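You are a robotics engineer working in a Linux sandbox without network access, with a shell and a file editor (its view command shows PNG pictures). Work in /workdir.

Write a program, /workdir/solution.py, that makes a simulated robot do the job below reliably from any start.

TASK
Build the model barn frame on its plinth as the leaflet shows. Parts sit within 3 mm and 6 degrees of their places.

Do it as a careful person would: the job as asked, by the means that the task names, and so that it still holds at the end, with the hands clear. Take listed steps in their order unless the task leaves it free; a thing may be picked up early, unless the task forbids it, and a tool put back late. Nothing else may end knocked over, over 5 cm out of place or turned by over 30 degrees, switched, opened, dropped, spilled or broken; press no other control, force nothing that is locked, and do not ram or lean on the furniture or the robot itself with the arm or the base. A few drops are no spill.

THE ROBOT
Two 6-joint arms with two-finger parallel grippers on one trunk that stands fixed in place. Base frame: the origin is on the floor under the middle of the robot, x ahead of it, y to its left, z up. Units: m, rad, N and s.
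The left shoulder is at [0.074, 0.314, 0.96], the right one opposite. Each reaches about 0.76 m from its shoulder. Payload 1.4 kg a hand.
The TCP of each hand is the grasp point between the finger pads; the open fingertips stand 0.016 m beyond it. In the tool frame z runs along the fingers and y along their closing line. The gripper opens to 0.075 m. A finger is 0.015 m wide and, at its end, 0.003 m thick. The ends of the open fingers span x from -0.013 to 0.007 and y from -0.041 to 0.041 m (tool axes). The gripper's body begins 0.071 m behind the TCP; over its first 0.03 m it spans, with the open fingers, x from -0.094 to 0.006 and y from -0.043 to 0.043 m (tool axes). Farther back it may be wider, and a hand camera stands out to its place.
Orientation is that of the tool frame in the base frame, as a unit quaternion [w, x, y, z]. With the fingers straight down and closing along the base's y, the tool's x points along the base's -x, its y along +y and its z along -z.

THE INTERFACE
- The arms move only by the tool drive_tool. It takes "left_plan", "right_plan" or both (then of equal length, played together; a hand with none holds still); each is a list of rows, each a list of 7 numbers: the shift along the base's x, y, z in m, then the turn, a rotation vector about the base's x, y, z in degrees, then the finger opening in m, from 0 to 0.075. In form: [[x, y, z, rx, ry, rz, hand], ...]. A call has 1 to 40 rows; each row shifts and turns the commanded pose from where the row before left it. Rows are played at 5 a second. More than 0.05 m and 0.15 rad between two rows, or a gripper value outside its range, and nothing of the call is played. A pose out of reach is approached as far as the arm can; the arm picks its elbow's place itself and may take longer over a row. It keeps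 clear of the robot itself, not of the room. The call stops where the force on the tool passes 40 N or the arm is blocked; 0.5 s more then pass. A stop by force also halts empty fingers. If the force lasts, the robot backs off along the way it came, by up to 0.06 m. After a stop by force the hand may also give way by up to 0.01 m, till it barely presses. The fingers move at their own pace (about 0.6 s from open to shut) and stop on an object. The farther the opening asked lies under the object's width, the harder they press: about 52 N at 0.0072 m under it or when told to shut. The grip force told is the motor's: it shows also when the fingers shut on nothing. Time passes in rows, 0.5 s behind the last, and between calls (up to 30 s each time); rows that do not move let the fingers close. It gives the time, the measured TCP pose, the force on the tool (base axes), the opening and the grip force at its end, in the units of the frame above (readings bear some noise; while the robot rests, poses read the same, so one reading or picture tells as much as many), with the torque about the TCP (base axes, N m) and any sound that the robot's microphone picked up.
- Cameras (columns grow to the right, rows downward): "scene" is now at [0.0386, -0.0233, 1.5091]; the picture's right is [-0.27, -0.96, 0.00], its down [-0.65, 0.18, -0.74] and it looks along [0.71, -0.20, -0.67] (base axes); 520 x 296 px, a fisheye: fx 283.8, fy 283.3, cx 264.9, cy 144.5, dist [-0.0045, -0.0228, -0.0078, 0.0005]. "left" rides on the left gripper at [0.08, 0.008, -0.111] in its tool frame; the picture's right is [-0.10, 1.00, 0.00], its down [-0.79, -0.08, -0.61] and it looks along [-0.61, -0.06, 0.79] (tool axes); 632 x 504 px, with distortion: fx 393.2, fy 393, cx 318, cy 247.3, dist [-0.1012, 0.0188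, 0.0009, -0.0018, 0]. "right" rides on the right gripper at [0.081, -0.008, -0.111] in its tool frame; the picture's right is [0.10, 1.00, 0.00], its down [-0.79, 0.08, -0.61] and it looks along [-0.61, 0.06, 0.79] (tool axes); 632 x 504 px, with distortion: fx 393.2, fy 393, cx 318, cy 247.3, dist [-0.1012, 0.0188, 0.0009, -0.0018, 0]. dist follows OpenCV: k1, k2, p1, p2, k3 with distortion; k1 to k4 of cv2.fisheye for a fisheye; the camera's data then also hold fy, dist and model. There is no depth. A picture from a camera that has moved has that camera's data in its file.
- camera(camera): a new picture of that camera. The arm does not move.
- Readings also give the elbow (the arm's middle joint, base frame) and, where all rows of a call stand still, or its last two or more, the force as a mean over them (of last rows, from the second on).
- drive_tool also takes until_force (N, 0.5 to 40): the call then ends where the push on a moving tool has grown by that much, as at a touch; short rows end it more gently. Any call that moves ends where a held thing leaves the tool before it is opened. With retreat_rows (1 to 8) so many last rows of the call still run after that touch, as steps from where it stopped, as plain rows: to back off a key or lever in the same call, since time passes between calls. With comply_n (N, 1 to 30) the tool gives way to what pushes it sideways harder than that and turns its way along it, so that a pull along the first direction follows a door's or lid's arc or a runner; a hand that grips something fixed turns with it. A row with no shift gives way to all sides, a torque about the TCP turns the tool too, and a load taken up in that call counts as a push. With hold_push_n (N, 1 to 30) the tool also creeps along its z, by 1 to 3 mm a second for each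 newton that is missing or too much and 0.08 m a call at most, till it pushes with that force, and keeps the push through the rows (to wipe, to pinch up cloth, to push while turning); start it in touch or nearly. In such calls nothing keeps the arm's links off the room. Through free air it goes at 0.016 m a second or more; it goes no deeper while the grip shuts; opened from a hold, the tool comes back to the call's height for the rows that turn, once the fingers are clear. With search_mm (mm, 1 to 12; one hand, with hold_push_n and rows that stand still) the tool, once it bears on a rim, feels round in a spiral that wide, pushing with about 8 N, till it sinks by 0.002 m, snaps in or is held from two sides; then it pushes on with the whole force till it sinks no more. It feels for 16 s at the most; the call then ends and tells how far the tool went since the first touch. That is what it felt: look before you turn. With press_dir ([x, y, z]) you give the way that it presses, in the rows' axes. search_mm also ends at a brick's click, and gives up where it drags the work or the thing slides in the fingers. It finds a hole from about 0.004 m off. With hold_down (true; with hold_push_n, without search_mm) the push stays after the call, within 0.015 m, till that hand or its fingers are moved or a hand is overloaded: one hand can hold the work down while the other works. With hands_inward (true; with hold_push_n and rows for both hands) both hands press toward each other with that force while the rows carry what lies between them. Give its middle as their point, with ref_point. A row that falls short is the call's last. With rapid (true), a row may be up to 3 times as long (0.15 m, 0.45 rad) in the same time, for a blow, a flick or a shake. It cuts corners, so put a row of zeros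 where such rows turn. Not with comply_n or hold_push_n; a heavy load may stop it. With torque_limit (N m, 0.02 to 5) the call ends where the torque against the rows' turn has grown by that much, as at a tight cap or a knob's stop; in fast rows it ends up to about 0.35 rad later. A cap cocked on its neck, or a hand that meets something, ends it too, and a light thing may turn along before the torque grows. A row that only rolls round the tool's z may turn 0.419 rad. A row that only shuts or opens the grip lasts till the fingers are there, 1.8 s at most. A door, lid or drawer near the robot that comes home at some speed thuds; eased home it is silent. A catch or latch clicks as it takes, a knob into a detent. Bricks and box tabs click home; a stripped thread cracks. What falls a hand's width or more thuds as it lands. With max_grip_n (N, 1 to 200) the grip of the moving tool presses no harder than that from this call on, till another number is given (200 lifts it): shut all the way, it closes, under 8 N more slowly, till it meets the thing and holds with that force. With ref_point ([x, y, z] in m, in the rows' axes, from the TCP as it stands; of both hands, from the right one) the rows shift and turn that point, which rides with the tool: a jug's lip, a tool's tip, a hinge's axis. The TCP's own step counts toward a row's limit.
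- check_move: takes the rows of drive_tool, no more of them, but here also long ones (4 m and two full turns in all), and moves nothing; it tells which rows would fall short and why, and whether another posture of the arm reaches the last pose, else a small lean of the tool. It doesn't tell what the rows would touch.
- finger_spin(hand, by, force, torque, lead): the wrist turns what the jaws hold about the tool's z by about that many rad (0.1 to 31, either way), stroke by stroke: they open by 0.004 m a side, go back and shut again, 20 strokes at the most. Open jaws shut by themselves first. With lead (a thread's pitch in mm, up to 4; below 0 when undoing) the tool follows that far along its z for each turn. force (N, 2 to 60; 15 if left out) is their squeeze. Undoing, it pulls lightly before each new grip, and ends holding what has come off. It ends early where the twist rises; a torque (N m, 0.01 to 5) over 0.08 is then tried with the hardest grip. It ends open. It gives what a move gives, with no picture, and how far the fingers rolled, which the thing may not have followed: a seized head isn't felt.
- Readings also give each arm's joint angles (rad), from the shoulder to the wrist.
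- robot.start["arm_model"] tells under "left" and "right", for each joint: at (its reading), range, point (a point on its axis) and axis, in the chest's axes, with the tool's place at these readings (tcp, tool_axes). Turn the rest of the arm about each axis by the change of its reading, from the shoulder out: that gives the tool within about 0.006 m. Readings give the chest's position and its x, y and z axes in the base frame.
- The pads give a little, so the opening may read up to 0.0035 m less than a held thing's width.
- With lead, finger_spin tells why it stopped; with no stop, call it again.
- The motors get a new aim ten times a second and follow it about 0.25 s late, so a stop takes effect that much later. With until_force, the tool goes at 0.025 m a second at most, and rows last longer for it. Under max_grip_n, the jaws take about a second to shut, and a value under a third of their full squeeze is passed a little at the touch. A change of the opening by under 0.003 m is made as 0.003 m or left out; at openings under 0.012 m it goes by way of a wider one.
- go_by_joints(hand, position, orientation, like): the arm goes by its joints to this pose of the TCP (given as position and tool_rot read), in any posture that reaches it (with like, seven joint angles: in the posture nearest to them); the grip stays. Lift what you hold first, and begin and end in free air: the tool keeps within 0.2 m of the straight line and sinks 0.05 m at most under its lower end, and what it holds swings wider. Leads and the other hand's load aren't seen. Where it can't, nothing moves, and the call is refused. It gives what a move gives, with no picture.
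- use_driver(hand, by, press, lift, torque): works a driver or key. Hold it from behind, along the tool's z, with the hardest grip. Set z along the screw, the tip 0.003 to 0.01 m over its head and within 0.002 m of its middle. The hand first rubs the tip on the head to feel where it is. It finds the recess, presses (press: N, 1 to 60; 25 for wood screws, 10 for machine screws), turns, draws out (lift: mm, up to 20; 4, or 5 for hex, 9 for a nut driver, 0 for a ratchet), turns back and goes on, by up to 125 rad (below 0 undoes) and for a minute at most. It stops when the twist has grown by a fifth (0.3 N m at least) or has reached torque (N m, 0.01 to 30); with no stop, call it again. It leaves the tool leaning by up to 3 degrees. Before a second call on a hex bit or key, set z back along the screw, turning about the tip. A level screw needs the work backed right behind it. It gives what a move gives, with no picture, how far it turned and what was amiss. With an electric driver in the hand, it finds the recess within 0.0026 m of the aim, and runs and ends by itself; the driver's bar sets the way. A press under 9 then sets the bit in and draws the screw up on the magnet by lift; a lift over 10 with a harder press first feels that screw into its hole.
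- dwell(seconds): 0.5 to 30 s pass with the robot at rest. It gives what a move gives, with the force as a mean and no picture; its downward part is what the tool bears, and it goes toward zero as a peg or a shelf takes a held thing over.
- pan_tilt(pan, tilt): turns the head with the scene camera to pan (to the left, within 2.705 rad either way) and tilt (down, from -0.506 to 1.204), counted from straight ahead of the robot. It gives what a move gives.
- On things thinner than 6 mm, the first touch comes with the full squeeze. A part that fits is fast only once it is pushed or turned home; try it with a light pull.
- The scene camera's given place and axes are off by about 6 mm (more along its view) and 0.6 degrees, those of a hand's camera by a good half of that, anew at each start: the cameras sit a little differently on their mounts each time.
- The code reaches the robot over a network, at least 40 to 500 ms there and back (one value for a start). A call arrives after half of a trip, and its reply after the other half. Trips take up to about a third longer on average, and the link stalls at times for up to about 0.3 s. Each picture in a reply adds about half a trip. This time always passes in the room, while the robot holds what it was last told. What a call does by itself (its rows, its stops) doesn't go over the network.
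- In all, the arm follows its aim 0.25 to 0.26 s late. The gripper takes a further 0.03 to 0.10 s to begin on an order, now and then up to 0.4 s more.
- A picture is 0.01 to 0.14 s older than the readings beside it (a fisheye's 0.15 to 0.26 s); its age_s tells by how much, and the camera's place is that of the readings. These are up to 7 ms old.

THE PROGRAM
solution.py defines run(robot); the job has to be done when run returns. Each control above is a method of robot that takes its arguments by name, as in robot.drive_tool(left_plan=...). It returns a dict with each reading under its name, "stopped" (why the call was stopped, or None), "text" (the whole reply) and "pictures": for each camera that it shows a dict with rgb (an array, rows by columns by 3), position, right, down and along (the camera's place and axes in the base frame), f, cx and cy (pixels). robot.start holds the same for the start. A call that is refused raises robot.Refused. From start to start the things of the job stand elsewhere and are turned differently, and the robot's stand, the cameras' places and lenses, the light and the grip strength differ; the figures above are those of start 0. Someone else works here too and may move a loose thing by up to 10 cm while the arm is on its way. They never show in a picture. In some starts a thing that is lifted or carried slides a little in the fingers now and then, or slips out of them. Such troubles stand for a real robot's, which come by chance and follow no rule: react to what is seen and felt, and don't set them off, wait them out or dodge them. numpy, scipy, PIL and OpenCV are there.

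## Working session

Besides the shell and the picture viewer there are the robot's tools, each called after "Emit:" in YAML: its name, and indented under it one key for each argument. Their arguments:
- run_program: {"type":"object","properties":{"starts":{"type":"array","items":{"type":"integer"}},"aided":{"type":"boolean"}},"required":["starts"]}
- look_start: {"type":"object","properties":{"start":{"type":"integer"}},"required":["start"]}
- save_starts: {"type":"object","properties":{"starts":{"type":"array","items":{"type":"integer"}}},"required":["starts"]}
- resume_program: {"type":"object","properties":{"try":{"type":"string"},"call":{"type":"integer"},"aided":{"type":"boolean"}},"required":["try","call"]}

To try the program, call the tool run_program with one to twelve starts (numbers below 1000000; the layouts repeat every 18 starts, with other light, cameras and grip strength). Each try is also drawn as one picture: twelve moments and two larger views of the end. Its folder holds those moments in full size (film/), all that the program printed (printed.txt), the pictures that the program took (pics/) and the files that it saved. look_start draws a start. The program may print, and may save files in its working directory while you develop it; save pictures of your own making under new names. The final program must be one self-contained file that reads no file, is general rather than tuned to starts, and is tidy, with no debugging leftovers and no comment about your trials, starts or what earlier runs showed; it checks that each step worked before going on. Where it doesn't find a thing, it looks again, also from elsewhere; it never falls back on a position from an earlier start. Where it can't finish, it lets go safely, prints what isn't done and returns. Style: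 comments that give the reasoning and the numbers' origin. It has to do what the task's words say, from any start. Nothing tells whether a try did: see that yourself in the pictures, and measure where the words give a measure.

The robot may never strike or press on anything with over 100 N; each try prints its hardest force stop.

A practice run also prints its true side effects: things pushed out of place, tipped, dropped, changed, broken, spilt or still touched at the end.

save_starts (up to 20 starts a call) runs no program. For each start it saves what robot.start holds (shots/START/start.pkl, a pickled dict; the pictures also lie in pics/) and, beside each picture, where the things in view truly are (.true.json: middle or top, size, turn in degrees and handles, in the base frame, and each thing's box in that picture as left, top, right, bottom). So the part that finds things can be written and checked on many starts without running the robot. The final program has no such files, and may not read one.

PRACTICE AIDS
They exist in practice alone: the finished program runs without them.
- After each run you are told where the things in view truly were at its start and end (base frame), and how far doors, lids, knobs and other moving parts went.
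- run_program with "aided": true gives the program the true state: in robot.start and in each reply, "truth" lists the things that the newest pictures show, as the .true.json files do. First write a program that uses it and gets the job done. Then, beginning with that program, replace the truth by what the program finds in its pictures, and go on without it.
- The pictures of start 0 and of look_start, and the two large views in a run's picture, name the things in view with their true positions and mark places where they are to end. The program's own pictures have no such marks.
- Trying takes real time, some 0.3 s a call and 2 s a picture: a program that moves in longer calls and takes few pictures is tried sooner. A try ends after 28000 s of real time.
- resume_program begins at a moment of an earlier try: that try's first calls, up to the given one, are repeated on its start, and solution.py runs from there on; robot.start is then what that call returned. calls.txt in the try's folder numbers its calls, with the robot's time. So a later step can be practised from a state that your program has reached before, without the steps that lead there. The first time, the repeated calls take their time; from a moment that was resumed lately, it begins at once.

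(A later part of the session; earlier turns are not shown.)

```bash
cd /workdir; ls; ls prog; wc -l prog/*.py; ls runs | tail -20
```

```text
__pycache__
cl.py
crop.py
dv.py
ed.py
fr.py
g9.py
jr.py
lay.py
mk.sh
ml.py
mont.py
ov.py
pics
plot.py
prog
pv.py
rp.py
rp13.py
runs
shots
sn.py
solution.py
src
start0
t1.py
t10.py
t2.py
t3.py
t4.py
t5.py
t6.py
t7.py
t8.py
t9.py
tmp
tr.py
u1.py
u2.py
u3.py
u4.py
u5.py
u6.py
u7.py
v1.py
v10.py
v2.py
v3.py
v4.py
v5.py
v6.py
v7.py
v8.py
v9.py
w1.py
w2.py
w3.py
w4.py
w5.py
w6.py
x1.py
x2.py
x3.py
x4.py
x5.py
x6.py
x7.py
x8.py
x9.py
a_base.py
b_shapes.py
c_view.py
d_world.py
d_xfind.py
e_arm.py
f_plan.py
g_scene.py
j_job.py
z_dev.py
   136 prog/a_base.py
   179 prog/b_shapes.py
   213 prog/c_view.py
   136 prog/d_world.py
   130 prog/d_xfind.py
   200 prog/e_arm.py
    88 prog/f_plan.py
   277 prog/g_scene.py
   432 prog/j_job.py
    86 prog/z_dev.py
  1877 total
014_start6
014_start7
014_start8
015_start0
015_start16
015_start2
015_start5
016_start0
016_start1
016_start5
016_start9
017_start11
017_start15
017_start17
017_start25
017_start33
017_start5
017_start6
017_start7
018_start0
```

```bash
cd /workdir/prog; cat a_base.py b_shapes.py
```

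```text
"""Build the model barn frame: six posts, two wall plates, three trusses, two purlins, the ridge and the lantern.

The fits leave about 2 mm of lead-in, while the arms' readings are off by far more. So the program keeps a model
of every part, matches the models' edges to each picture, and lets one Kalman filter estimate the parts' poses
together with the errors of the arms and cameras. Each part is then picked, hovered over its place until the
picture shows it in line, lowered, and checked.

Poses are 4 x 4 matrices in metres. Shapes are written in millimetres, as measured in the hand cameras' pictures.
"""
import collections
import contextlib
import itertools

import cv2
import numpy as np
from scipy.spatial import ConvexHull
from scipy.spatial.transform import Rotation

MM = 1e-3
DEG = np.pi / 180
X, Y, Z = range(3)
RNG = np.random.default_rng(0)
inv = np.linalg.inv
norm = np.linalg.norm


class Setback(Exception):
    """A step did not work; the caller may try it another way."""


# ---------------------------------------------------------------------------------------------------- frames

def frame(axes=np.eye(3), origin=(0, 0, 0)):
    T = np.eye(4)
    T[:3, :3], T[:3, 3] = axes, origin
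    return T


def shift(x=0.0, y=0.0, z=0.0):
    return frame(origin=(x, y, z))


def turn(axis, angle):
    T, c, s = np.eye(4), np.cos(angle), np.sin(angle)
    i, j = (axis + 1) % 3, (axis + 2) % 3
    T[i, i], T[i, j], T[j, i], T[j, j] = c, -s, s, c
    return T


def carry(T, points):
    return np.asarray(points) @ T[:3, :3].T + T[:3, 3]


def rotvec(T):
    return Rotation.from_matrix(T[:3, :3]).as_rotvec()


def nudged(T, step):
    """T moved by step[:3] and turned about its own origin by step[3:], both in its parent's axes."""
    return frame(Rotation.from_rotvec(step[3:]).as_matrix() @ T[:3, :3], T[:3, 3] + step[:3])


def offset(T, goal):
    """The step that nudges T onto goal."""
    return np.r_[goal[:3, 3] - T[:3, 3], rotvec(goal @ inv(T))]


def adjoint(T):
    """Takes a small motion given in the frame T to the same motion about the parent's origin."""
    A = np.zeros((6, 6))
    A[:3, :3] = A[3:, 3:] = T[:3, :3]
    A[:3, 3:] = np.cross(T[:3, 3], T[:3, :3].T).T
    return A


def heading(T):
    return np.arctan2(T[1, 0], T[0, 0])


def unit(v):
    return v / (norm(v, axis=-1, keepdims=True) + 1e-12)


# ------------------------------------------------------------------------------------------------ kinematics
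# Lengths and ranges are those of robot.start["arm_model"], reduced to the six joints that move. The side is +1 for
# the left arm and -1 for the right one.

UPPER_ARM, FOREARM, WRIST_LINK, ELBOW_BEND, SHOULDER_OUT = 0.264, 0.2522, 0.0739, 0.2402, 0.02
WRIST_IN_TOOL = np.array([-0.044, 0, -0.1664])
JOINT_LOW = np.array([-2.583, -1.536, 0.035, -1.536, -1.536, -2.059])
JOINT_HIGH = np.array([2.583, 2.059, 3.054, 1.536, 1.536, 2.059])
JOINT_AXES = (Z, Y, Y, Y, X, Z)
LINKS = (shift(), shift(x=SHOULDER_OUT), shift(z=UPPER_ARM),
         turn(Y, -ELBOW_BEND) @ shift(z=FOREARM) @ turn(Y, ELBOW_BEND), shift(z=WRIST_LINK), shift())
FINGERS_DOWN, WIDE_OPEN = turn(Y, np.pi), 0.075
# With the hands out to the sides and pointing down, the head sees the whole table.
PARKED = {side: np.array([34 * side, 6, 104, 71, 0, 34 * side]) * DEG for side in (1, -1)}


def shoulder(side):
    return np.array([0.06, 0.3 * side, 0.96])


def joint_frames(side, q):
    frames, T = [], shift(*shoulder(side))
    for link, axis, angle in zip(LINKS, JOINT_AXES, q):
        T = T @ link @ turn(axis, angle)
        frames.append(T)
    return frames


def tool_at(side, q):
    return joint_frames(side, q)[-1] @ shift(*-WRIST_IN_TOOL)


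def joints_for(side, T, zero=0.0):
    """Joint angles for one or many tool poses, and the angle left to the nearest limit (below 0: out of reach).
    The limits hold for the motors, which read zero less than the true joints."""
    R = T[..., :3, :3]
    wx, wy, wz = np.moveaxis(T[..., :3, 3] + R @ WRIST_IN_TOOL - shoulder(side), -1, 0)
    swing = np.arctan2(wy, wx)
    c, s = np.cos(swing)[..., None], np.sin(swing)[..., None]
    out, across = c * R[..., 0, :] + s * R[..., 1, :], c * R[..., 1, :] - s * R[..., 0, :]
    slope = np.arctan2(out[..., 2], R[..., 2, 2]) % (2 * np.pi)
    r, z = np.hypot(wx, wy) - SHOULDER_OUT - WRIST_LINK * np.sin(slope), wz - WRIST_LINK * np.cos(slope)
    cos_elbow = (r * r + z * z - UPPER_ARM ** 2 - FOREARM ** 2) / (2 * UPPER_ARM * FOREARM)
    elbow = np.arccos(np.clip(cos_elbow, -1, 1))
    lift = np.arctan2(r, z) - np.arctan2(FOREARM * np.sin(elbow), UPPER_ARM + FOREARM * np.cos(elbow))
    q = np.stack([swing, lift, elbow + ELBOW_BEND, slope - lift - elbow - ELBOW_BEND,
                  -np.arcsin(np.clip(across[..., 2], -1, 1)), np.arctan2(across[..., 0], across[..., 1])], -1)
    # A nearly straight elbow counts as a limit too: there a millimetre takes a large turn of the joints.
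    motor = q - zero
    straight = 0.9 * (1 - np.maximum(cos_elbow, np.cos(np.maximum(motor[..., 2] - ELBOW_BEND, 0))))
    return q, np.minimum(np.minimum(motor - JOINT_LOW, JOINT_HIGH - motor).min(-1), straight)


# ---------------------------------------------------------------------------------------------------- shapes

ANY, MAT, STONE, BOARD, OAK, PINE, RED, BROWN, HOLE, WHITE, SLATE, FINGER, CASING, PAPER = range(14)


class Shape:
    """A union of convex solids, each given as (corner points in mm, material), with points along its edges and a
    skin of points on its faces."""

    def __init__(self, solids, spacing=2 * MM):
        self.planes, self.balls, self.materials, points, tangents, facets = [], [], [], [], [], []
        self.corners = [np.asarray(corners, float) * MM for corners, _ in solids]
        for corners, (_, material) in zip(self.corners, solids):
            hull = ConvexHull(corners)
            faces = hull.equations
            self.planes.append(faces[np.unique(np.round(faces * [1e3, 1e3, 1e3, 1e5]) + 0.0, True, axis=0)[1]])
            middle = (corners.min(0) + corners.max(0)) / 2
            self.balls.append([*middle, norm(corners - middle, axis=1).max()])
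            self.materials.append(material)
            facets += [(corners[triangle], face[:3], material) for triangle, face in zip(hull.simplices, faces)]
            for i, neighbours in enumerate(hull.neighbors):
                for j in neighbours:
                    if j > i and faces[i, :3] @ faces[j, :3] < 0.9999:
                        a, b = corners[np.intersect1d(hull.simplices[i], hull.simplices[j])]
                        count = max(1, round(norm(b - a) / spacing))
                        points.append(a + np.outer((np.arange(count) + 0.5) / count, b - a))
                        tangents.append(np.tile(unit(b - a), (count, 1)))
        self.balls, points, tangents = np.array(self.balls), np.vstack(points), np.vstack(tangents)
        # Where two solids join flush there is no edge: a ring of probes round it lies half or all in one material.
        u = unit(np.cross(tangents, [0.3, 0.5, 0.8]))
        v = np.cross(tangents, u)
        ring = np.stack([self.material_at(points + 0.25 * MM * (np.cos(a) * u + np.sin(a) * v))
                         for a in np.arange(16) * np.pi / 8 + 0.1], 1)
        inside = (ring >= 0).sum(1)
        real = (inside % 8 > 0) | ((inside == 8) & ((ring == ring.max(1)[:, None]).sum(1) < 8))
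        self.points, self.tangents = points[real], tangents[real]
        self.low, self.high = points.min(0), points.max(0)
        self.middle = (self.low + self.high) / 2
        # Only a beam's few cross edges tell where it lies lengthwise.
        length, width, height = self.high - self.low
        self.ends = (np.abs(self.tangents[:, X]) < 0.9) & (length > 8 * max(width, height))
        self.radius = norm(points - self.middle, axis=1).max()
        self.outline = self.points[np.unique(np.round(self.points / (4 * MM)), True, axis=0)[1]]

        triangles, normals, materials = map(np.array, zip(*facets))
        areas = norm(np.cross(*(triangles[:, 1:] - triangles[:, :1]).swapaxes(0, 1)), axis=1) / 2
        k = RNG.choice(len(areas), 3000, p=areas / areas.sum())
        spots = np.einsum("ni,nij->nj", RNG.dirichlet([1, 1, 1], len(k)), triangles[k])
        # Rows of point, normal, material and area.
        self.skin = np.c_[spots, normals[k], materials[k], np.full(len(k), areas.sum() / len(k))]
        self.skin = self.skin[self.material_at(spots + 0.01 * MM * normals[k]) < 0]

    def material_at(self, points):
        found = np.full(len(points), -1)
        for planes, material in zip(self.planes, self.materials):
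            found[(points @ planes[:, :3].T + planes[:, 3]).max(1) < 0] = material
        return found

    def distance(self, points, limit):
        """A lower bound of the distance from the nearest of the points (below 0: inside), capped at limit."""
        points = points[((points > self.low - limit) & (points < self.high + limit)).all(1)]
        if len(points):
            apart = norm(np.clip(self.balls[:, :3], points.min(0), points.max(0)) - self.balls[:, :3], axis=1)
            for k in np.nonzero(apart < self.balls[:, 3] + limit)[0]:
                limit = min(limit, (points @ self.planes[k][:, :3].T + self.planes[k][:, 3]).max(1).min())
        return limit


def box(xs, ys, zs):
    return np.array(list(itertools.product(xs, ys, zs)), float)


def block(length, width, bottom, top, x=0, y=0):
    return box((x - length / 2, x + length / 2), (y - width / 2, y + width / 2), (bottom, top))


def prism(profile, width):
    return np.array([[x, y, z] for x, z in profile for y in (-width / 2, width / 2)], float)


def turned_part(profile, x=0):
    return np.array([[x + r * np.cos(a), r * np.sin(a), z] for r, z in profile for a in np.arange(12) * np.pi / 6])


def quarters(corners, which=range(4)):
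    return [carry(turn(Z, k * np.pi / 2), corners) for k in which]


def hole(x, z):
    """A bore is modelled as the dark disc that it shows."""
    return turned_part([(3.4, z - 1), (3.4, z + 0.05)], x), HOLE


SOCKETS = [(x, y) for y in (-48, 48) for x in (-96, 0, 96)]
HOLDERS = [(x, y) for x in (-112, -64) for y in (-55, 0, 55)]
RAILS = (0, 55, 110)


def plinth_shape():
    wall = [[r, s * r, z] for r, z in ((15, 14), (15, 30), (9.1, 30), (7.3, 26.8), (7.3, 14)) for s in (-1, 1)]
    return Shape([(block(240, 140, 0, 14), STONE)]
                 + [(w + [x, y, 0], STONE) for x, y in SOCKETS for w in quarters(wall)]
                 + [(block(66, 14, 14, 21.7, x, y), STONE) for x in (-48, 48) for y in (-48, 48)])


def rack_shape():
    wall = box((9, 13), (-13, 13), (8, 24))
    return Shape([(block(280, 180, 0, 8), BOARD)]
                 + [(w + [x, y, 0], OAK) for x, y in HOLDERS for w in quarters(wall)]
                 + [(block(4.6, 48, 8, 17, x + s), OAK) for x in RAILS for s in (-10.4, 10.4)])


def tray_shape():
    return Shape([(block(260, 260, 0, 8), BOARD)] + [(box((x - 5, x + 5), (-69, 124), (8, 17)), OAK) for x in (-55, 55)])


def leaflet_shape():
    """An A3 sheet that leans back by 30 degrees on its stand."""
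    return Shape([(prism([(0, 0), (152, 260), (170, 0)], 425), PAPER)], spacing=8 * MM)


def post_shape():
    return Shape([(np.vstack([block(14, 14, 1.5, 96), block(11, 11, 0, 2)]), OAK),
                  (turned_part([(3, 96), (3, 112.5), (1.1, 115)]), PINE)])


def truss_shape():
    half = ([(0, 60), (12, 60), (31.2, 43.5), (32.7, 39.3), (32.7, 26.5), (0, 54.5)],      # upper rafter
            [(32.7, 34), (32.7, 26.5), (49.6, 12), (68, 12), (48, 29.1), (41.8, 34)],      # lower rafter, purlin seat
            [(43.3, 28), (48, 28), (48, 43), (45, 43), (43.3, 40)],                        # the purlin's stop
            [(6.3, 57), (12, 57), (12, 69), (8, 69), (6.3, 66)])                           # cheek of the ridge slot
    return Shape([(block(136, 14, 0, 12), OAK), (block(10, 14, 12, 56), OAK)]
                 + [(solid, OAK) for profile in half for solid in quarters(prism(profile, 14), (0, 2))])


def beam_solids(width, height, material):
    """A beam 232 mm long with a notch under its middle."""
    beside_notch = prism([(7.5, 4.5), (7.5, 2), (9, 0), (116, 0), (116, 4.5)], width)
    return [(solid, material) for solid in [block(232, width, 4, height)] + quarters(beside_notch, (0, 2))]


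def lantern_shape():
    leg = prism([(6.4, 9), (6.4, 2.5), (7.9, 0), (13, 0), (13, 9)], 26)
    louvres = [s for z in (13.6, 17.6, 21.6, 25.6) for s in quarters(block(26.1, 16, z, z + 2), (0, 1))]
    return Shape([(block(26, 26, 9, 33), WHITE), (np.vstack([block(30, 30, 33, 34.6), [0, 0, 49]]), SLATE),
                  (turned_part([(1, 0.5), (2.5, 3), (2.5, 9)]), OAK)]
                 + [(solid, WHITE) for solid in quarters(leg, (1, 3))] + [(solid, HOLE) for solid in louvres])


def finger_shape(sign, with_carriage):
    """The finger on the tool's +y or -y side, shut. Only the FINGER solids are exact enough to match edges."""
    cuts = [box((back, 5.3), (-0.5 + 0.054 * (16.2 - z), outer), (z,))
            for z, back, outer in ((16.2, -4.8, 3), (-10, -30.3, 7.5), (-47, -64.5, 23.1), (-60.5, -94, 25))]
    solids = [(np.vstack(cuts[k:k + 2]), material) for k, material in enumerate((FINGER, FINGER, CASING))]
    if with_carriage:
        solids.append((box((-50, 5), (-34.7, 25), (-75, -62)), CASING))
    return Shape([(corners * [1, sign, 1], material) for corners, material in solids])


def hand_shape():
    """The gripper's rail and body, the wrist motors and the camera's stalk, with a little to spare."""
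    return Shape([(box((-75, -12), (-50, 50), (-80, -60)), CASING), (box((-94, 6), (-43, 43), (-105, -71)), CASING),
                  (box((-80, -8), (-36, 36), (-200, -105)), CASING), (box((-125, -80), (-33, 33), (-200, -135)), CASING),
                  (box((-8, 70), (-14, 14), (-135, -116)), CASING)], spacing=5 * MM)


def stand_shape():
    """The robot's own stand and shoulders, as large as check_move shows that it shuns them."""
    shoulders = [turned_part([(125, 880), (125, 980), (70, 1050)], 60) + [0, y, 0] for y in (-300, 300)]
    return Shape([(solid, CASING) for solid in [box((-200, 215), (-490, 490), (700, 895)), *shoulders]], spacing=0.03)


SHAPES = {"stand": stand_shape(), "plinth": plinth_shape(), "rack": rack_shape(), "tray": tray_shape(), "leaflet": leaflet_shape(),
          "post": post_shape(), "plate": Shape([(block(224, 14, 0, 10), PINE)] + [hole(x, z) for x in (-96, 0, 96) for z in (10, 0.9)]),
          "truss": truss_shape(), "purlin": Shape(beam_solids(10, 16, RED)),
          "ridge": Shape(beam_solids(12, 22, BROWN) + [hole(0, 22)]), "lantern": lantern_shape(),
          "hand": hand_shape(), "camera": Shape([(block(30, 30, -30, 2), CASING)])}
```

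```bash
cd /workdir/prog; cat c_view.py d_world.py
```

```text
# -------------------------------------------------------------------------------------------------- pictures

def camera_pose(picture):
    axes = np.c_[picture["right"], picture["down"], picture["along"]]
    return frame(Rotation.from_matrix(axes).as_matrix(), picture["position"])


# Each material's log(red / green), log(blue / green) and log(brightness), as measured in full light with the
# camera's cast taken off.
COLOURS = {MAT: (-0.23, -0.13, 4.7), STONE: (0.04, -0.05, 5.15), BOARD: (-0.02, 0.05, 4.95), OAK: (0.27, -0.50, 4.95),
           PINE: (0.15, -0.33, 5.45), RED: (0.53, -0.38, 4.75), BROWN: (0.35, -0.29, 4.45), WHITE: (0.02, -0.04, 5.5),
           SLATE: (-0.05, 0.08, 4.65)}


class View:
    """One picture, with its lens and the body that stands for its camera."""

    def __init__(self, picture, camera):
        self.camera, self.rgb, self.told_pose = camera, picture["rgb"], camera_pose(picture)
        self.size = np.array(self.rgb.shape[1::-1])
        self.focal, self.centre = np.array([picture["f"], picture["fy"]]), np.array([picture["cx"], picture["cy"]])
        self.dist, self.fisheye = np.array(picture["dist"], float), picture["model"] == "fisheye"
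        self.image = cv2.GaussianBlur(self.rgb.astype(np.float32), (0, 0), 0.7)
        self.edge_maps = {}
        # A shadow across a purlin must not pass for its end. By this measure purlins are 0.3 red or more, oak is 0.
        self.inside_red = cv2.erode(np.float32(np.log(self.image + 3) @ [1, -1.5, 0.5] > 0.2), np.ones((5, 5)))

    def pixels(self, points, pose=None):
        """Where points of the base frame appear."""
        pose = self.camera.pose() if pose is None else pose
        local = (points - pose[:3, 3]) @ pose[:3, :3]
        x, k = local[..., :2] / np.maximum(local[..., 2:], 1e-3), self.dist
        r2 = (x * x).sum(-1, keepdims=True)
        if self.fisheye:
            r = np.sqrt(r2) + 1e-9
            t = np.arctan(r)
            x = x / r * t * np.polyval([k[3], k[2], k[1], k[0], 1], t * t)
        else:
            a, b, r2 = x[..., :1], x[..., 1:], np.minimum(r2, 2.5)
            x = x * np.polyval([k[4], k[1], k[0], 1], r2) + np.concatenate(
                [2 * k[2] * a * b + k[3] * (r2 + 2 * a * a), k[2] * (r2 + 2 * b * b) + 2 * k[3] * a * b], -1)
        return x * self.focal + self.centre

    def rays(self, uv):
        """The unit rays through pixels, in the base frame."""
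        lens = np.array([[self.focal[0], 0, self.centre[0]], [0, self.focal[1], self.centre[1]], [0, 0, 1]])
        flat = (cv2.fisheye if self.fisheye else cv2).undistortPoints(np.float64(uv).reshape(-1, 1, 2), lens, self.dist)
        return unit(np.c_[flat[:, 0], np.ones(len(flat))]) @ self.camera.pose()[:3, :3].T

    def holds(self, uv, border=4):
        return ((uv > border) & (uv < self.size - 1 - border)).all(-1)

    def flow(self, points):
        """Pixels per small motion of the points about the base frame's origin: shape (points, 2, 6)."""
        pose = self.camera.pose()
        uv = self.pixels(points, pose)
        g = np.stack([(self.pixels(points + 1e-5 * axis, pose) - uv) / 1e-5 for axis in np.eye(3)], -1)
        return np.concatenate([g, np.cross(points[:, None], g)], -1)

    def sample(self, image, uv):
        if not uv.size:
            return np.zeros(uv.shape[:-1] + image.shape[2:])
        uv = uv.astype(np.float32)
        return cv2.remap(image, uv[..., 0], uv[..., 1], cv2.INTER_LINEAR, borderMode=cv2.BORDER_REPLICATE)

    def likeness(self, image):
        """For each material, the log-likelihood of the image's colours."""
        log = np.log(image + 3 + 60 * (np.maximum(image - 200, 0) / 55) ** 3)       # the cameras flatten highlights
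        colour = np.dstack([log[..., ::2] - log[..., 1:2], log.mean(2)])
        mat = (colour[..., 0] < -0.12) & (colour[..., 1] < -0.03) & (colour[..., 2] > 4)
        if mat.mean() > 0.03:
            self.camera.cast = np.median(colour[mat], 0) - COLOURS[MAT]
        # Dark and clipped pixels are less sure, shadows are yellower, and gloss and grain vary the saturation by 15 %.
        noise = 0.03 ** 2 + np.exp(-2 * colour[..., 2]) + 0.08 ** 2 * (image.max(2) > 250)
        fading = np.where(image[..., 1] > 235, 0.5, 0.25 if self.fisheye else 0.15)
        chroma, light = np.split(colour - self.camera.cast, [2], 2)
        chroma, light = chroma - np.clip((4.2 - light) / 0.8, 0, 1.5) * [0.05, -0.11], light[..., 0]
        likeness = np.zeros((PAPER + 1, *light.shape), np.float32)
        for material, (red, blue, lit) in COLOURS.items():
            along, across = ((chroma - (red, blue)) @ unit(np.array(axis)) for axis in ((red, blue), (blue, -red)))
            wide = noise + fading ** 2 * (red ** 2 + blue ** 2)
            lit_or_shaded = np.exp(-0.5 * ((light - lit) / 0.17) ** 2) + 0.2 * (light < lit)
            likeness[material] = np.log1p(lit_or_shaded * np.exp(-0.5 * (along ** 2 / wide + across ** 2 / noise))
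                                          / np.sqrt(wide * noise))
        return likeness

    def edge_map(self, reach):
        """For each of 8 directions, how near an edge of that direction is, fading out over about reach pixels."""
        if not self.edge_maps:
            # Gradients of the logarithm are the same in the arms' shadows as in full light.
            gx, gy = (cv2.Sobel(np.log(self.image + 12), cv2.CV_32F, *order) / 4 for order in ((1, 0), (0, 1)))
            xx, yy, xy = (cv2.GaussianBlur(v.mean(2), (0, 0), 0.8) for v in (gx * gx, gy * gy, gx * gy))
            angle, power = 0.5 * np.arctan2(2 * xy, xx - yy), np.hypot(xx - yy, 2 * xy)
            grid, step = np.dstack(np.indices(power.shape)[::-1]), np.dstack([np.cos(angle), np.sin(angle)])
            crest = (power >= self.sample(power, grid + step)) & (power >= self.sample(power, grid - step))
            self.edge_maps[0] = [np.float32(crest * (1 - self.inside_red) * power / (power + 0.01)
                                            * np.clip(2 * np.cos(2 * angle - k * np.pi / 4) - 1, 0, 1)) for k in range(8)]
        if reach not in self.edge_maps:
            discs = [cv2.getStructuringElement(cv2.MORPH_ELLIPSE, (2 * round(r * reach) + 1,) * 2) for r in (0.5, 1, 1.5)]
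            self.edge_maps[reach] = np.array([cv2.GaussianBlur(sum(cv2.dilate(m, d) for d in discs) / 3, (0, 0), reach / 3)
                                              for m in self.edge_maps[0]])
        return self.edge_maps[reach]


def cast(scene, origin, rays):
    """Depth, index in the scene, material and normal of what unit rays hit. The scene lists (shape, pose)."""
    depth, owner = np.full(len(rays), 9.0), np.full(len(rays), -1)
    material, normal = np.full(len(rays), ANY), np.zeros((len(rays), 3))

    def toward(ball, directions):
        """The rays that pass through a ball, given relative to the eye."""
        clear = ball[:3] @ ball[:3] - ball[3] ** 2
        return np.nonzero(directions @ ball[:3] > (np.sqrt(clear) if clear > 0 else -9))[0]

    for index, (shape, T) in enumerate(scene):
        near = toward(np.r_[carry(T, shape.middle) - origin, shape.radius + 2 * MM], rays)
        local, eye = rays[near] @ T[:3, :3], (origin - T[:3, 3]) @ T[:3, :3]
        for planes, ball, stuff in zip(shape.planes, shape.balls, shape.materials) if len(near) else ():
            k = toward(ball - np.r_[eye, 0], local)
            if len(k):
                slope = planes[:, :3] @ local[k].T + 1e-12
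                t = -(planes[:, :3] @ eye + planes[:, 3])[:, None] / slope
                entries = np.where(slope < 0, t, -9)
                enter, k = entries.max(0), near[k]
                hit = (enter < np.where(slope < 0, 9, t).min(0)) & (enter > 0) & (enter < depth[k])
                k = k[hit]
                depth[k], owner[k], material[k] = enter[hit], index, stuff
                normal[k] = planes[entries[:, hit].argmax(0), :3] @ T[:3, :3].T
    return depth, owner, material, normal


class Edges:
    """The points on the edges of some bodies that a view should show, and what lies on either side of each."""

    def __init__(self, view, bodies, scenery=()):
        self.view, self.bodies = view, bodies
        scene = [(body.shape, body.pose()) for body in [*bodies, *scenery]]
        eye, own = view.camera.pose(), scene[:len(bodies)]
        owner = np.concatenate([np.full(len(shape.points), k) for k, (shape, _) in enumerate(own)])
        local, ends = np.vstack([shape.points for shape, _ in own]), np.concatenate([shape.ends for shape, _ in own])
        points = np.vstack([carry(T, shape.points) for shape, T in own])
        tangents = np.vstack([shape.tangents @ T[:3, :3].T for shape, T in own])
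        uv, rays = view.pixels(points, eye), unit(points - eye[:3, 3])
        keep = view.holds(uv) & (rays @ eye[:3, 2] > 0.5) & (np.abs((rays * tangents).sum(1)) < 0.99)
        owner, local, ends, points, tangents, uv, rays = (a[keep] for a in (owner, local, ends, points, tangents, uv, rays))

        # Two rays, half a pixel to either side, tell whether the edge is in sight and whether it makes a contrast.
        across, half, reach = unit(np.cross(rays, tangents)), 0.5 / view.focal[0], norm(points - eye[:3, 3], axis=1)
        hits = cast(scene, eye[:3, 3], np.vstack([rays + half * across, rays - half * across]))
        depth, seen, material, normal = (a.reshape(2, len(rays), *a.shape[1:]) for a in hits)
        slack = 0.4 * MM + 4 * half * reach
        in_sight = (depth.min(0) > reach - slack) & ((np.abs(depth - reach) < slack) & (seen == owner)).any(0)
        crease = (normal[0] * normal[1]).sum(1) < 0.82
        step = np.abs(depth[0] - depth[1]) > 3 * MM + 2 * slack
        contrast = (material[0] != material[1]) | ((crease | step) & (material[0] != FINGER))
        along = unit(view.pixels(points + 1e-4 * tangents, eye) - uv)
        n = np.c_[along[:, 1], -along[:, 0]]
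        n *= np.sign(((view.pixels(points + 1e-4 * across, eye) - uv) * n).sum(1))[:, None]

        # Points closer than 2.5 pixels would only repeat one another.
        keep = np.nonzero(in_sight & contrast & (material != CASING).all(0))[0]
        bearing = np.round(np.arctan2(n[keep, 1], n[keep, 0]) * 8 / np.pi).astype(int) % 8
        first = np.unique(np.floor(uv[keep] / 2.5) @ [4, 4000] + bearing // 2, return_index=True)[1]
        keep, self.bearing = keep[first], bearing[first]
        self.owner, self.local, self.normal, self.ends = owner[keep], local[keep], n[keep], ends[keep]
        self.red_ends = self.ends & ((material[:, keep] == RED).sum(0) == 1)

    def points(self):
        poses = np.array([body.pose() for body in self.bodies])[self.owner]
        return np.einsum("nij,nj->ni", poses[:, :3, :3], self.local) + poses[:, :3, 3]

    def measure(self, spread):
        """How far along its normal each point's edge lies in the picture, and how credible that edge is."""
        uv, n = self.view.pixels(self.points()), self.normal
        steps = np.arange(-5, 5.01, 0.5)
        line = uv[:, None] + steps[:, None] * n[:, None]
        profile = sum(self.view.sample(self.view.image, line + side * n[:, None, ::-1] * [1, -1])
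                      for side in (-1.2, 0, 1.2)) / 3
        ahead, behind = profile[:, 4:], profile[:, :-4]
        slope = norm(ahead - behind, axis=2)
        before, at, after = slope[:, :-2], slope[:, 1:-1], slope[:, 2:]
        peak = (at > before) & (at >= after)
        t = steps[3:-3] + peak * 0.25 * (before - after) / np.minimum(before - 2 * at + after, -1e-6)
        power = (((ahead - behind) / ((ahead + behind) / 2 + 12)) ** 2).mean(2)[:, 1:-1]
        weight = peak * power / (power + 0.01) * np.exp(-0.5 * (t / spread) ** 2)
        weight[self.red_ends] *= 1 - self.view.sample(self.view.inside_red, line[self.red_ends, 3:-3])
        best = np.arange(len(t)), weight.argmax(1)
        return t[best], weight[best]

    def search(self, chosen, flow, covariance):
        """The small motion, drawn from the covariance, that lays the chosen points best onto the picture's edges."""
        view, uv, bearing = self.view, self.view.pixels(self.points()[chosen]), self.bearing[chosen]
        values, vectors = np.linalg.eigh(covariance)
        root = vectors * np.sqrt(np.maximum(values, 0))
        lever = (flow @ root).reshape(-1, 6)

        def score(z, reach):
            u, v = np.round(uv + (z @ lever.T).reshape(len(z), -1, 2)).clip(0, view.size - 1).astype(int).T
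            return view.edge_map(reach)[bearing[:, None], v, u].mean(0) - 0.002 * (z * z).sum(1)

        values, vectors = np.linalg.eigh(lever.T @ lever / len(uv))
        gain = np.sqrt(np.maximum(values, 1e-9))
        z = RNG.normal(size=(int(np.clip(4 * np.prod(1 + gain / 3), 200, 6000)), 6))
        z[0] = 0
        z = z[np.argsort(-score(z, 5))[:30]]
        for reach, pixels in ((5, 3), (5, 2), (2, 1.5), (2, 1), (2, 0.6), (2, 0.4)):
            trials = z[:, None] + (RNG.normal(size=(len(z), 24, 6)) * np.minimum(pixels / gain, 0.6)) @ vectors.T
            trials[:, 0] = z
            scores = score(trials.reshape(-1, 6), reach).reshape(len(z), -1)
            z = trials[np.arange(len(z)), scores.argmax(1)]
        return root @ z[scores.max(1).argmax()], scores.max()


# ------------------------------------------------------------------------------------------------- estimation

def spread(mm, degrees):
    """Standard deviations of a pose: along three axes, then about them."""
    return np.r_[np.broadcast_to(mm, 3) * MM, np.broadcast_to(degrees, 3) * DEG]


# How a body fits a picture: its edge points and the share of them found, the same for a beam's ends alone, and the
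# verdict from both.
Fit = collections.namedtuple("Fit", "count sides ends share")


class Body:
    """A thing whose pose is kept relative to its parent, so that it follows when the parent is found elsewhere."""

    def __init__(self, world, kind, parent, T, sigma, shape=None):
        self.world, self.kind, self.shape = world, kind, shape or SHAPES.get(kind)
        self.states = world.add(self, len(sigma))
        # A camera's colour cast; the pictures in a row that missed a thing; whether it has to be searched for; and
        # the evidence that the lantern is not a quarter turn off.
        self.cast, self.misses, self.lost, self.votes, self.fit = np.zeros(3), 0, False, 0, Fit(0, 0, 0, 0)
        self.attach(parent, T, sigma)

    def attach(self, parent, T, sigma, about=None):
        """Forget the pose and start afresh."""
        self.parent, self.T, P = parent, T, self.world.P
        P[self.states], P[:, self.states] = 0, 0
        self.loosen(sigma, about)

    def loosen(self, sigma, about=None):
        """Add doubt, along and about the axes of a frame in the parent; by default the parent's, moved to the body."""
        root = np.diag(sigma) if about is None else adjoint(shift(*-self.T[:3, 3]) @ about) * sigma
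        self.world.P[self.states, self.states] += root @ root.T

    def pose(self):
        return self.T if self.parent is None else self.parent.pose() @ self.T

    def middle(self):
        return carry(self.pose(), self.shape.middle)

    def within(self, other):
        return self is other or (self.parent is not None and self.parent.within(other))

    def lever(self):
        """The body's small motion about the base frame's origin, per state of the filter."""
        if self.parent is None:
            S, above = np.zeros((6, len(self.world.P))), np.eye(4)
        else:
            S, above = self.parent.lever(), self.parent.pose()
        S[:, self.states] = adjoint(above @ shift(*self.T[:3, 3]))
        return S

    def correct(self, step):
        self.T = nudged(self.T, step)


class World:
    """All bodies, and the covariance of their errors."""

    def __init__(self):
        self.bodies, self.P = [], np.zeros((0, 0))

    def add(self, body, count):
        self.bodies.append(body)
        self.P = np.pad(self.P, (0, count))
        return slice(len(self.P) - count, len(self.P))

    def correct(self, step):
        for body in self.bodies:
            if step[body.states].any():
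                body.correct(step[body.states])

    def save(self):
        return self.P.copy(), [dict(vars(body)) for body in self.bodies]

    def restore(self, saved):
        self.P = saved[0].copy()
        for body, state in zip(self.bodies, saved[1]):
            vars(body).update(state)

    def observe(self, view, bodies, scenery):
        """Fit the bodies to a picture. Returns a Fit for each."""
        moved, edges = np.zeros(len(self.P)), Edges(view, bodies, scenery)

        def move_to(step):
            self.correct(step - moved)
            moved[:] = step

        def narrowed(P, information):
            P = np.linalg.solve(np.eye(len(P)) + P @ information, P)
            return (P + P.T) / 2

        # First a wide search for each family of bodies that may lie more than a pixel off, the largest first:
        # what it tells about the camera narrows the search for the next.
        rough = self.P
        families = [(body, np.array([b.within(body) for b in bodies])) for body in self.bodies if body.kind != "table"]
        for body, members in sorted(families, key=lambda family: -family[1][edges.owner].sum()):
            chosen = RNG.permutation(np.repeat(np.arange(len(edges.owner)), members[edges.owner] * (1 + 6 * edges.ends)))[:300]
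            if len(chosen) < 25:
                continue
            S, flow = body.lever() - view.camera.lever(), view.flow(edges.points()[chosen])
            rows = np.einsum("ni,nij->nj", edges.normal[chosen], flow)
            H = rows.T @ rows / len(rows)
            if np.trace(H @ S @ rough @ S.T) > 1.2 ** 2:
                motion, score = edges.search(chosen, flow, S @ rough @ S.T)
                if score > 0.3:
                    rough = narrowed(rough, 8 * S.T @ H @ S)
                    move_to(moved + rough @ (8 * S.T @ H @ motion))
                    if motion @ H @ motion > 3 ** 2:
                        edges = Edges(view, bodies, scenery)

        # Then an iterated Kalman update on all edge points, each good to about a pixel, with outliers damped.
        for width in (2, 1.4, 1, 0.8):
            if width == 1.4:
                edges = Edges(view, bodies, scenery)
            found, weight = edges.measure(width)
            rows = np.einsum("ni,nij->nj", edges.normal, view.flow(edges.points()))
            J, eye = np.zeros((len(rows), len(moved))), view.camera.lever()
            for k in np.unique(edges.owner):
                J[edges.owner == k] = rows[edges.owner == k] @ (bodies[k].lever() - eye)
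            found, step = found + J @ moved, moved
            for _ in range(3):
                trust = weight / (1 + (1.5 * (found - J @ step) / width) ** 2)
                information = J.T @ (J * trust[:, None])
                step = narrowed(self.P, information) @ (J.T @ (trust * found))
            move_to(step)
        self.P = narrowed(self.P, information)
        weight, fits = edges.measure(0.8)[1], {}
        for k, body in enumerate(bodies):
            own, ends = weight[edges.owner == k], weight[(edges.owner == k) & edges.ends]
            # Ends that are where they should be score 0.5 or more, others under 0.2. A held beam shows only one.
            sides, telling = own.sum() / max(len(own), 1), len(ends) >= (3 if body.parent.kind == "hand" else 6)
            fits[body] = Fit(len(own), sides, len(ends), min(sides, ends.mean() + 0.15) if telling else sides)
        return fits
```

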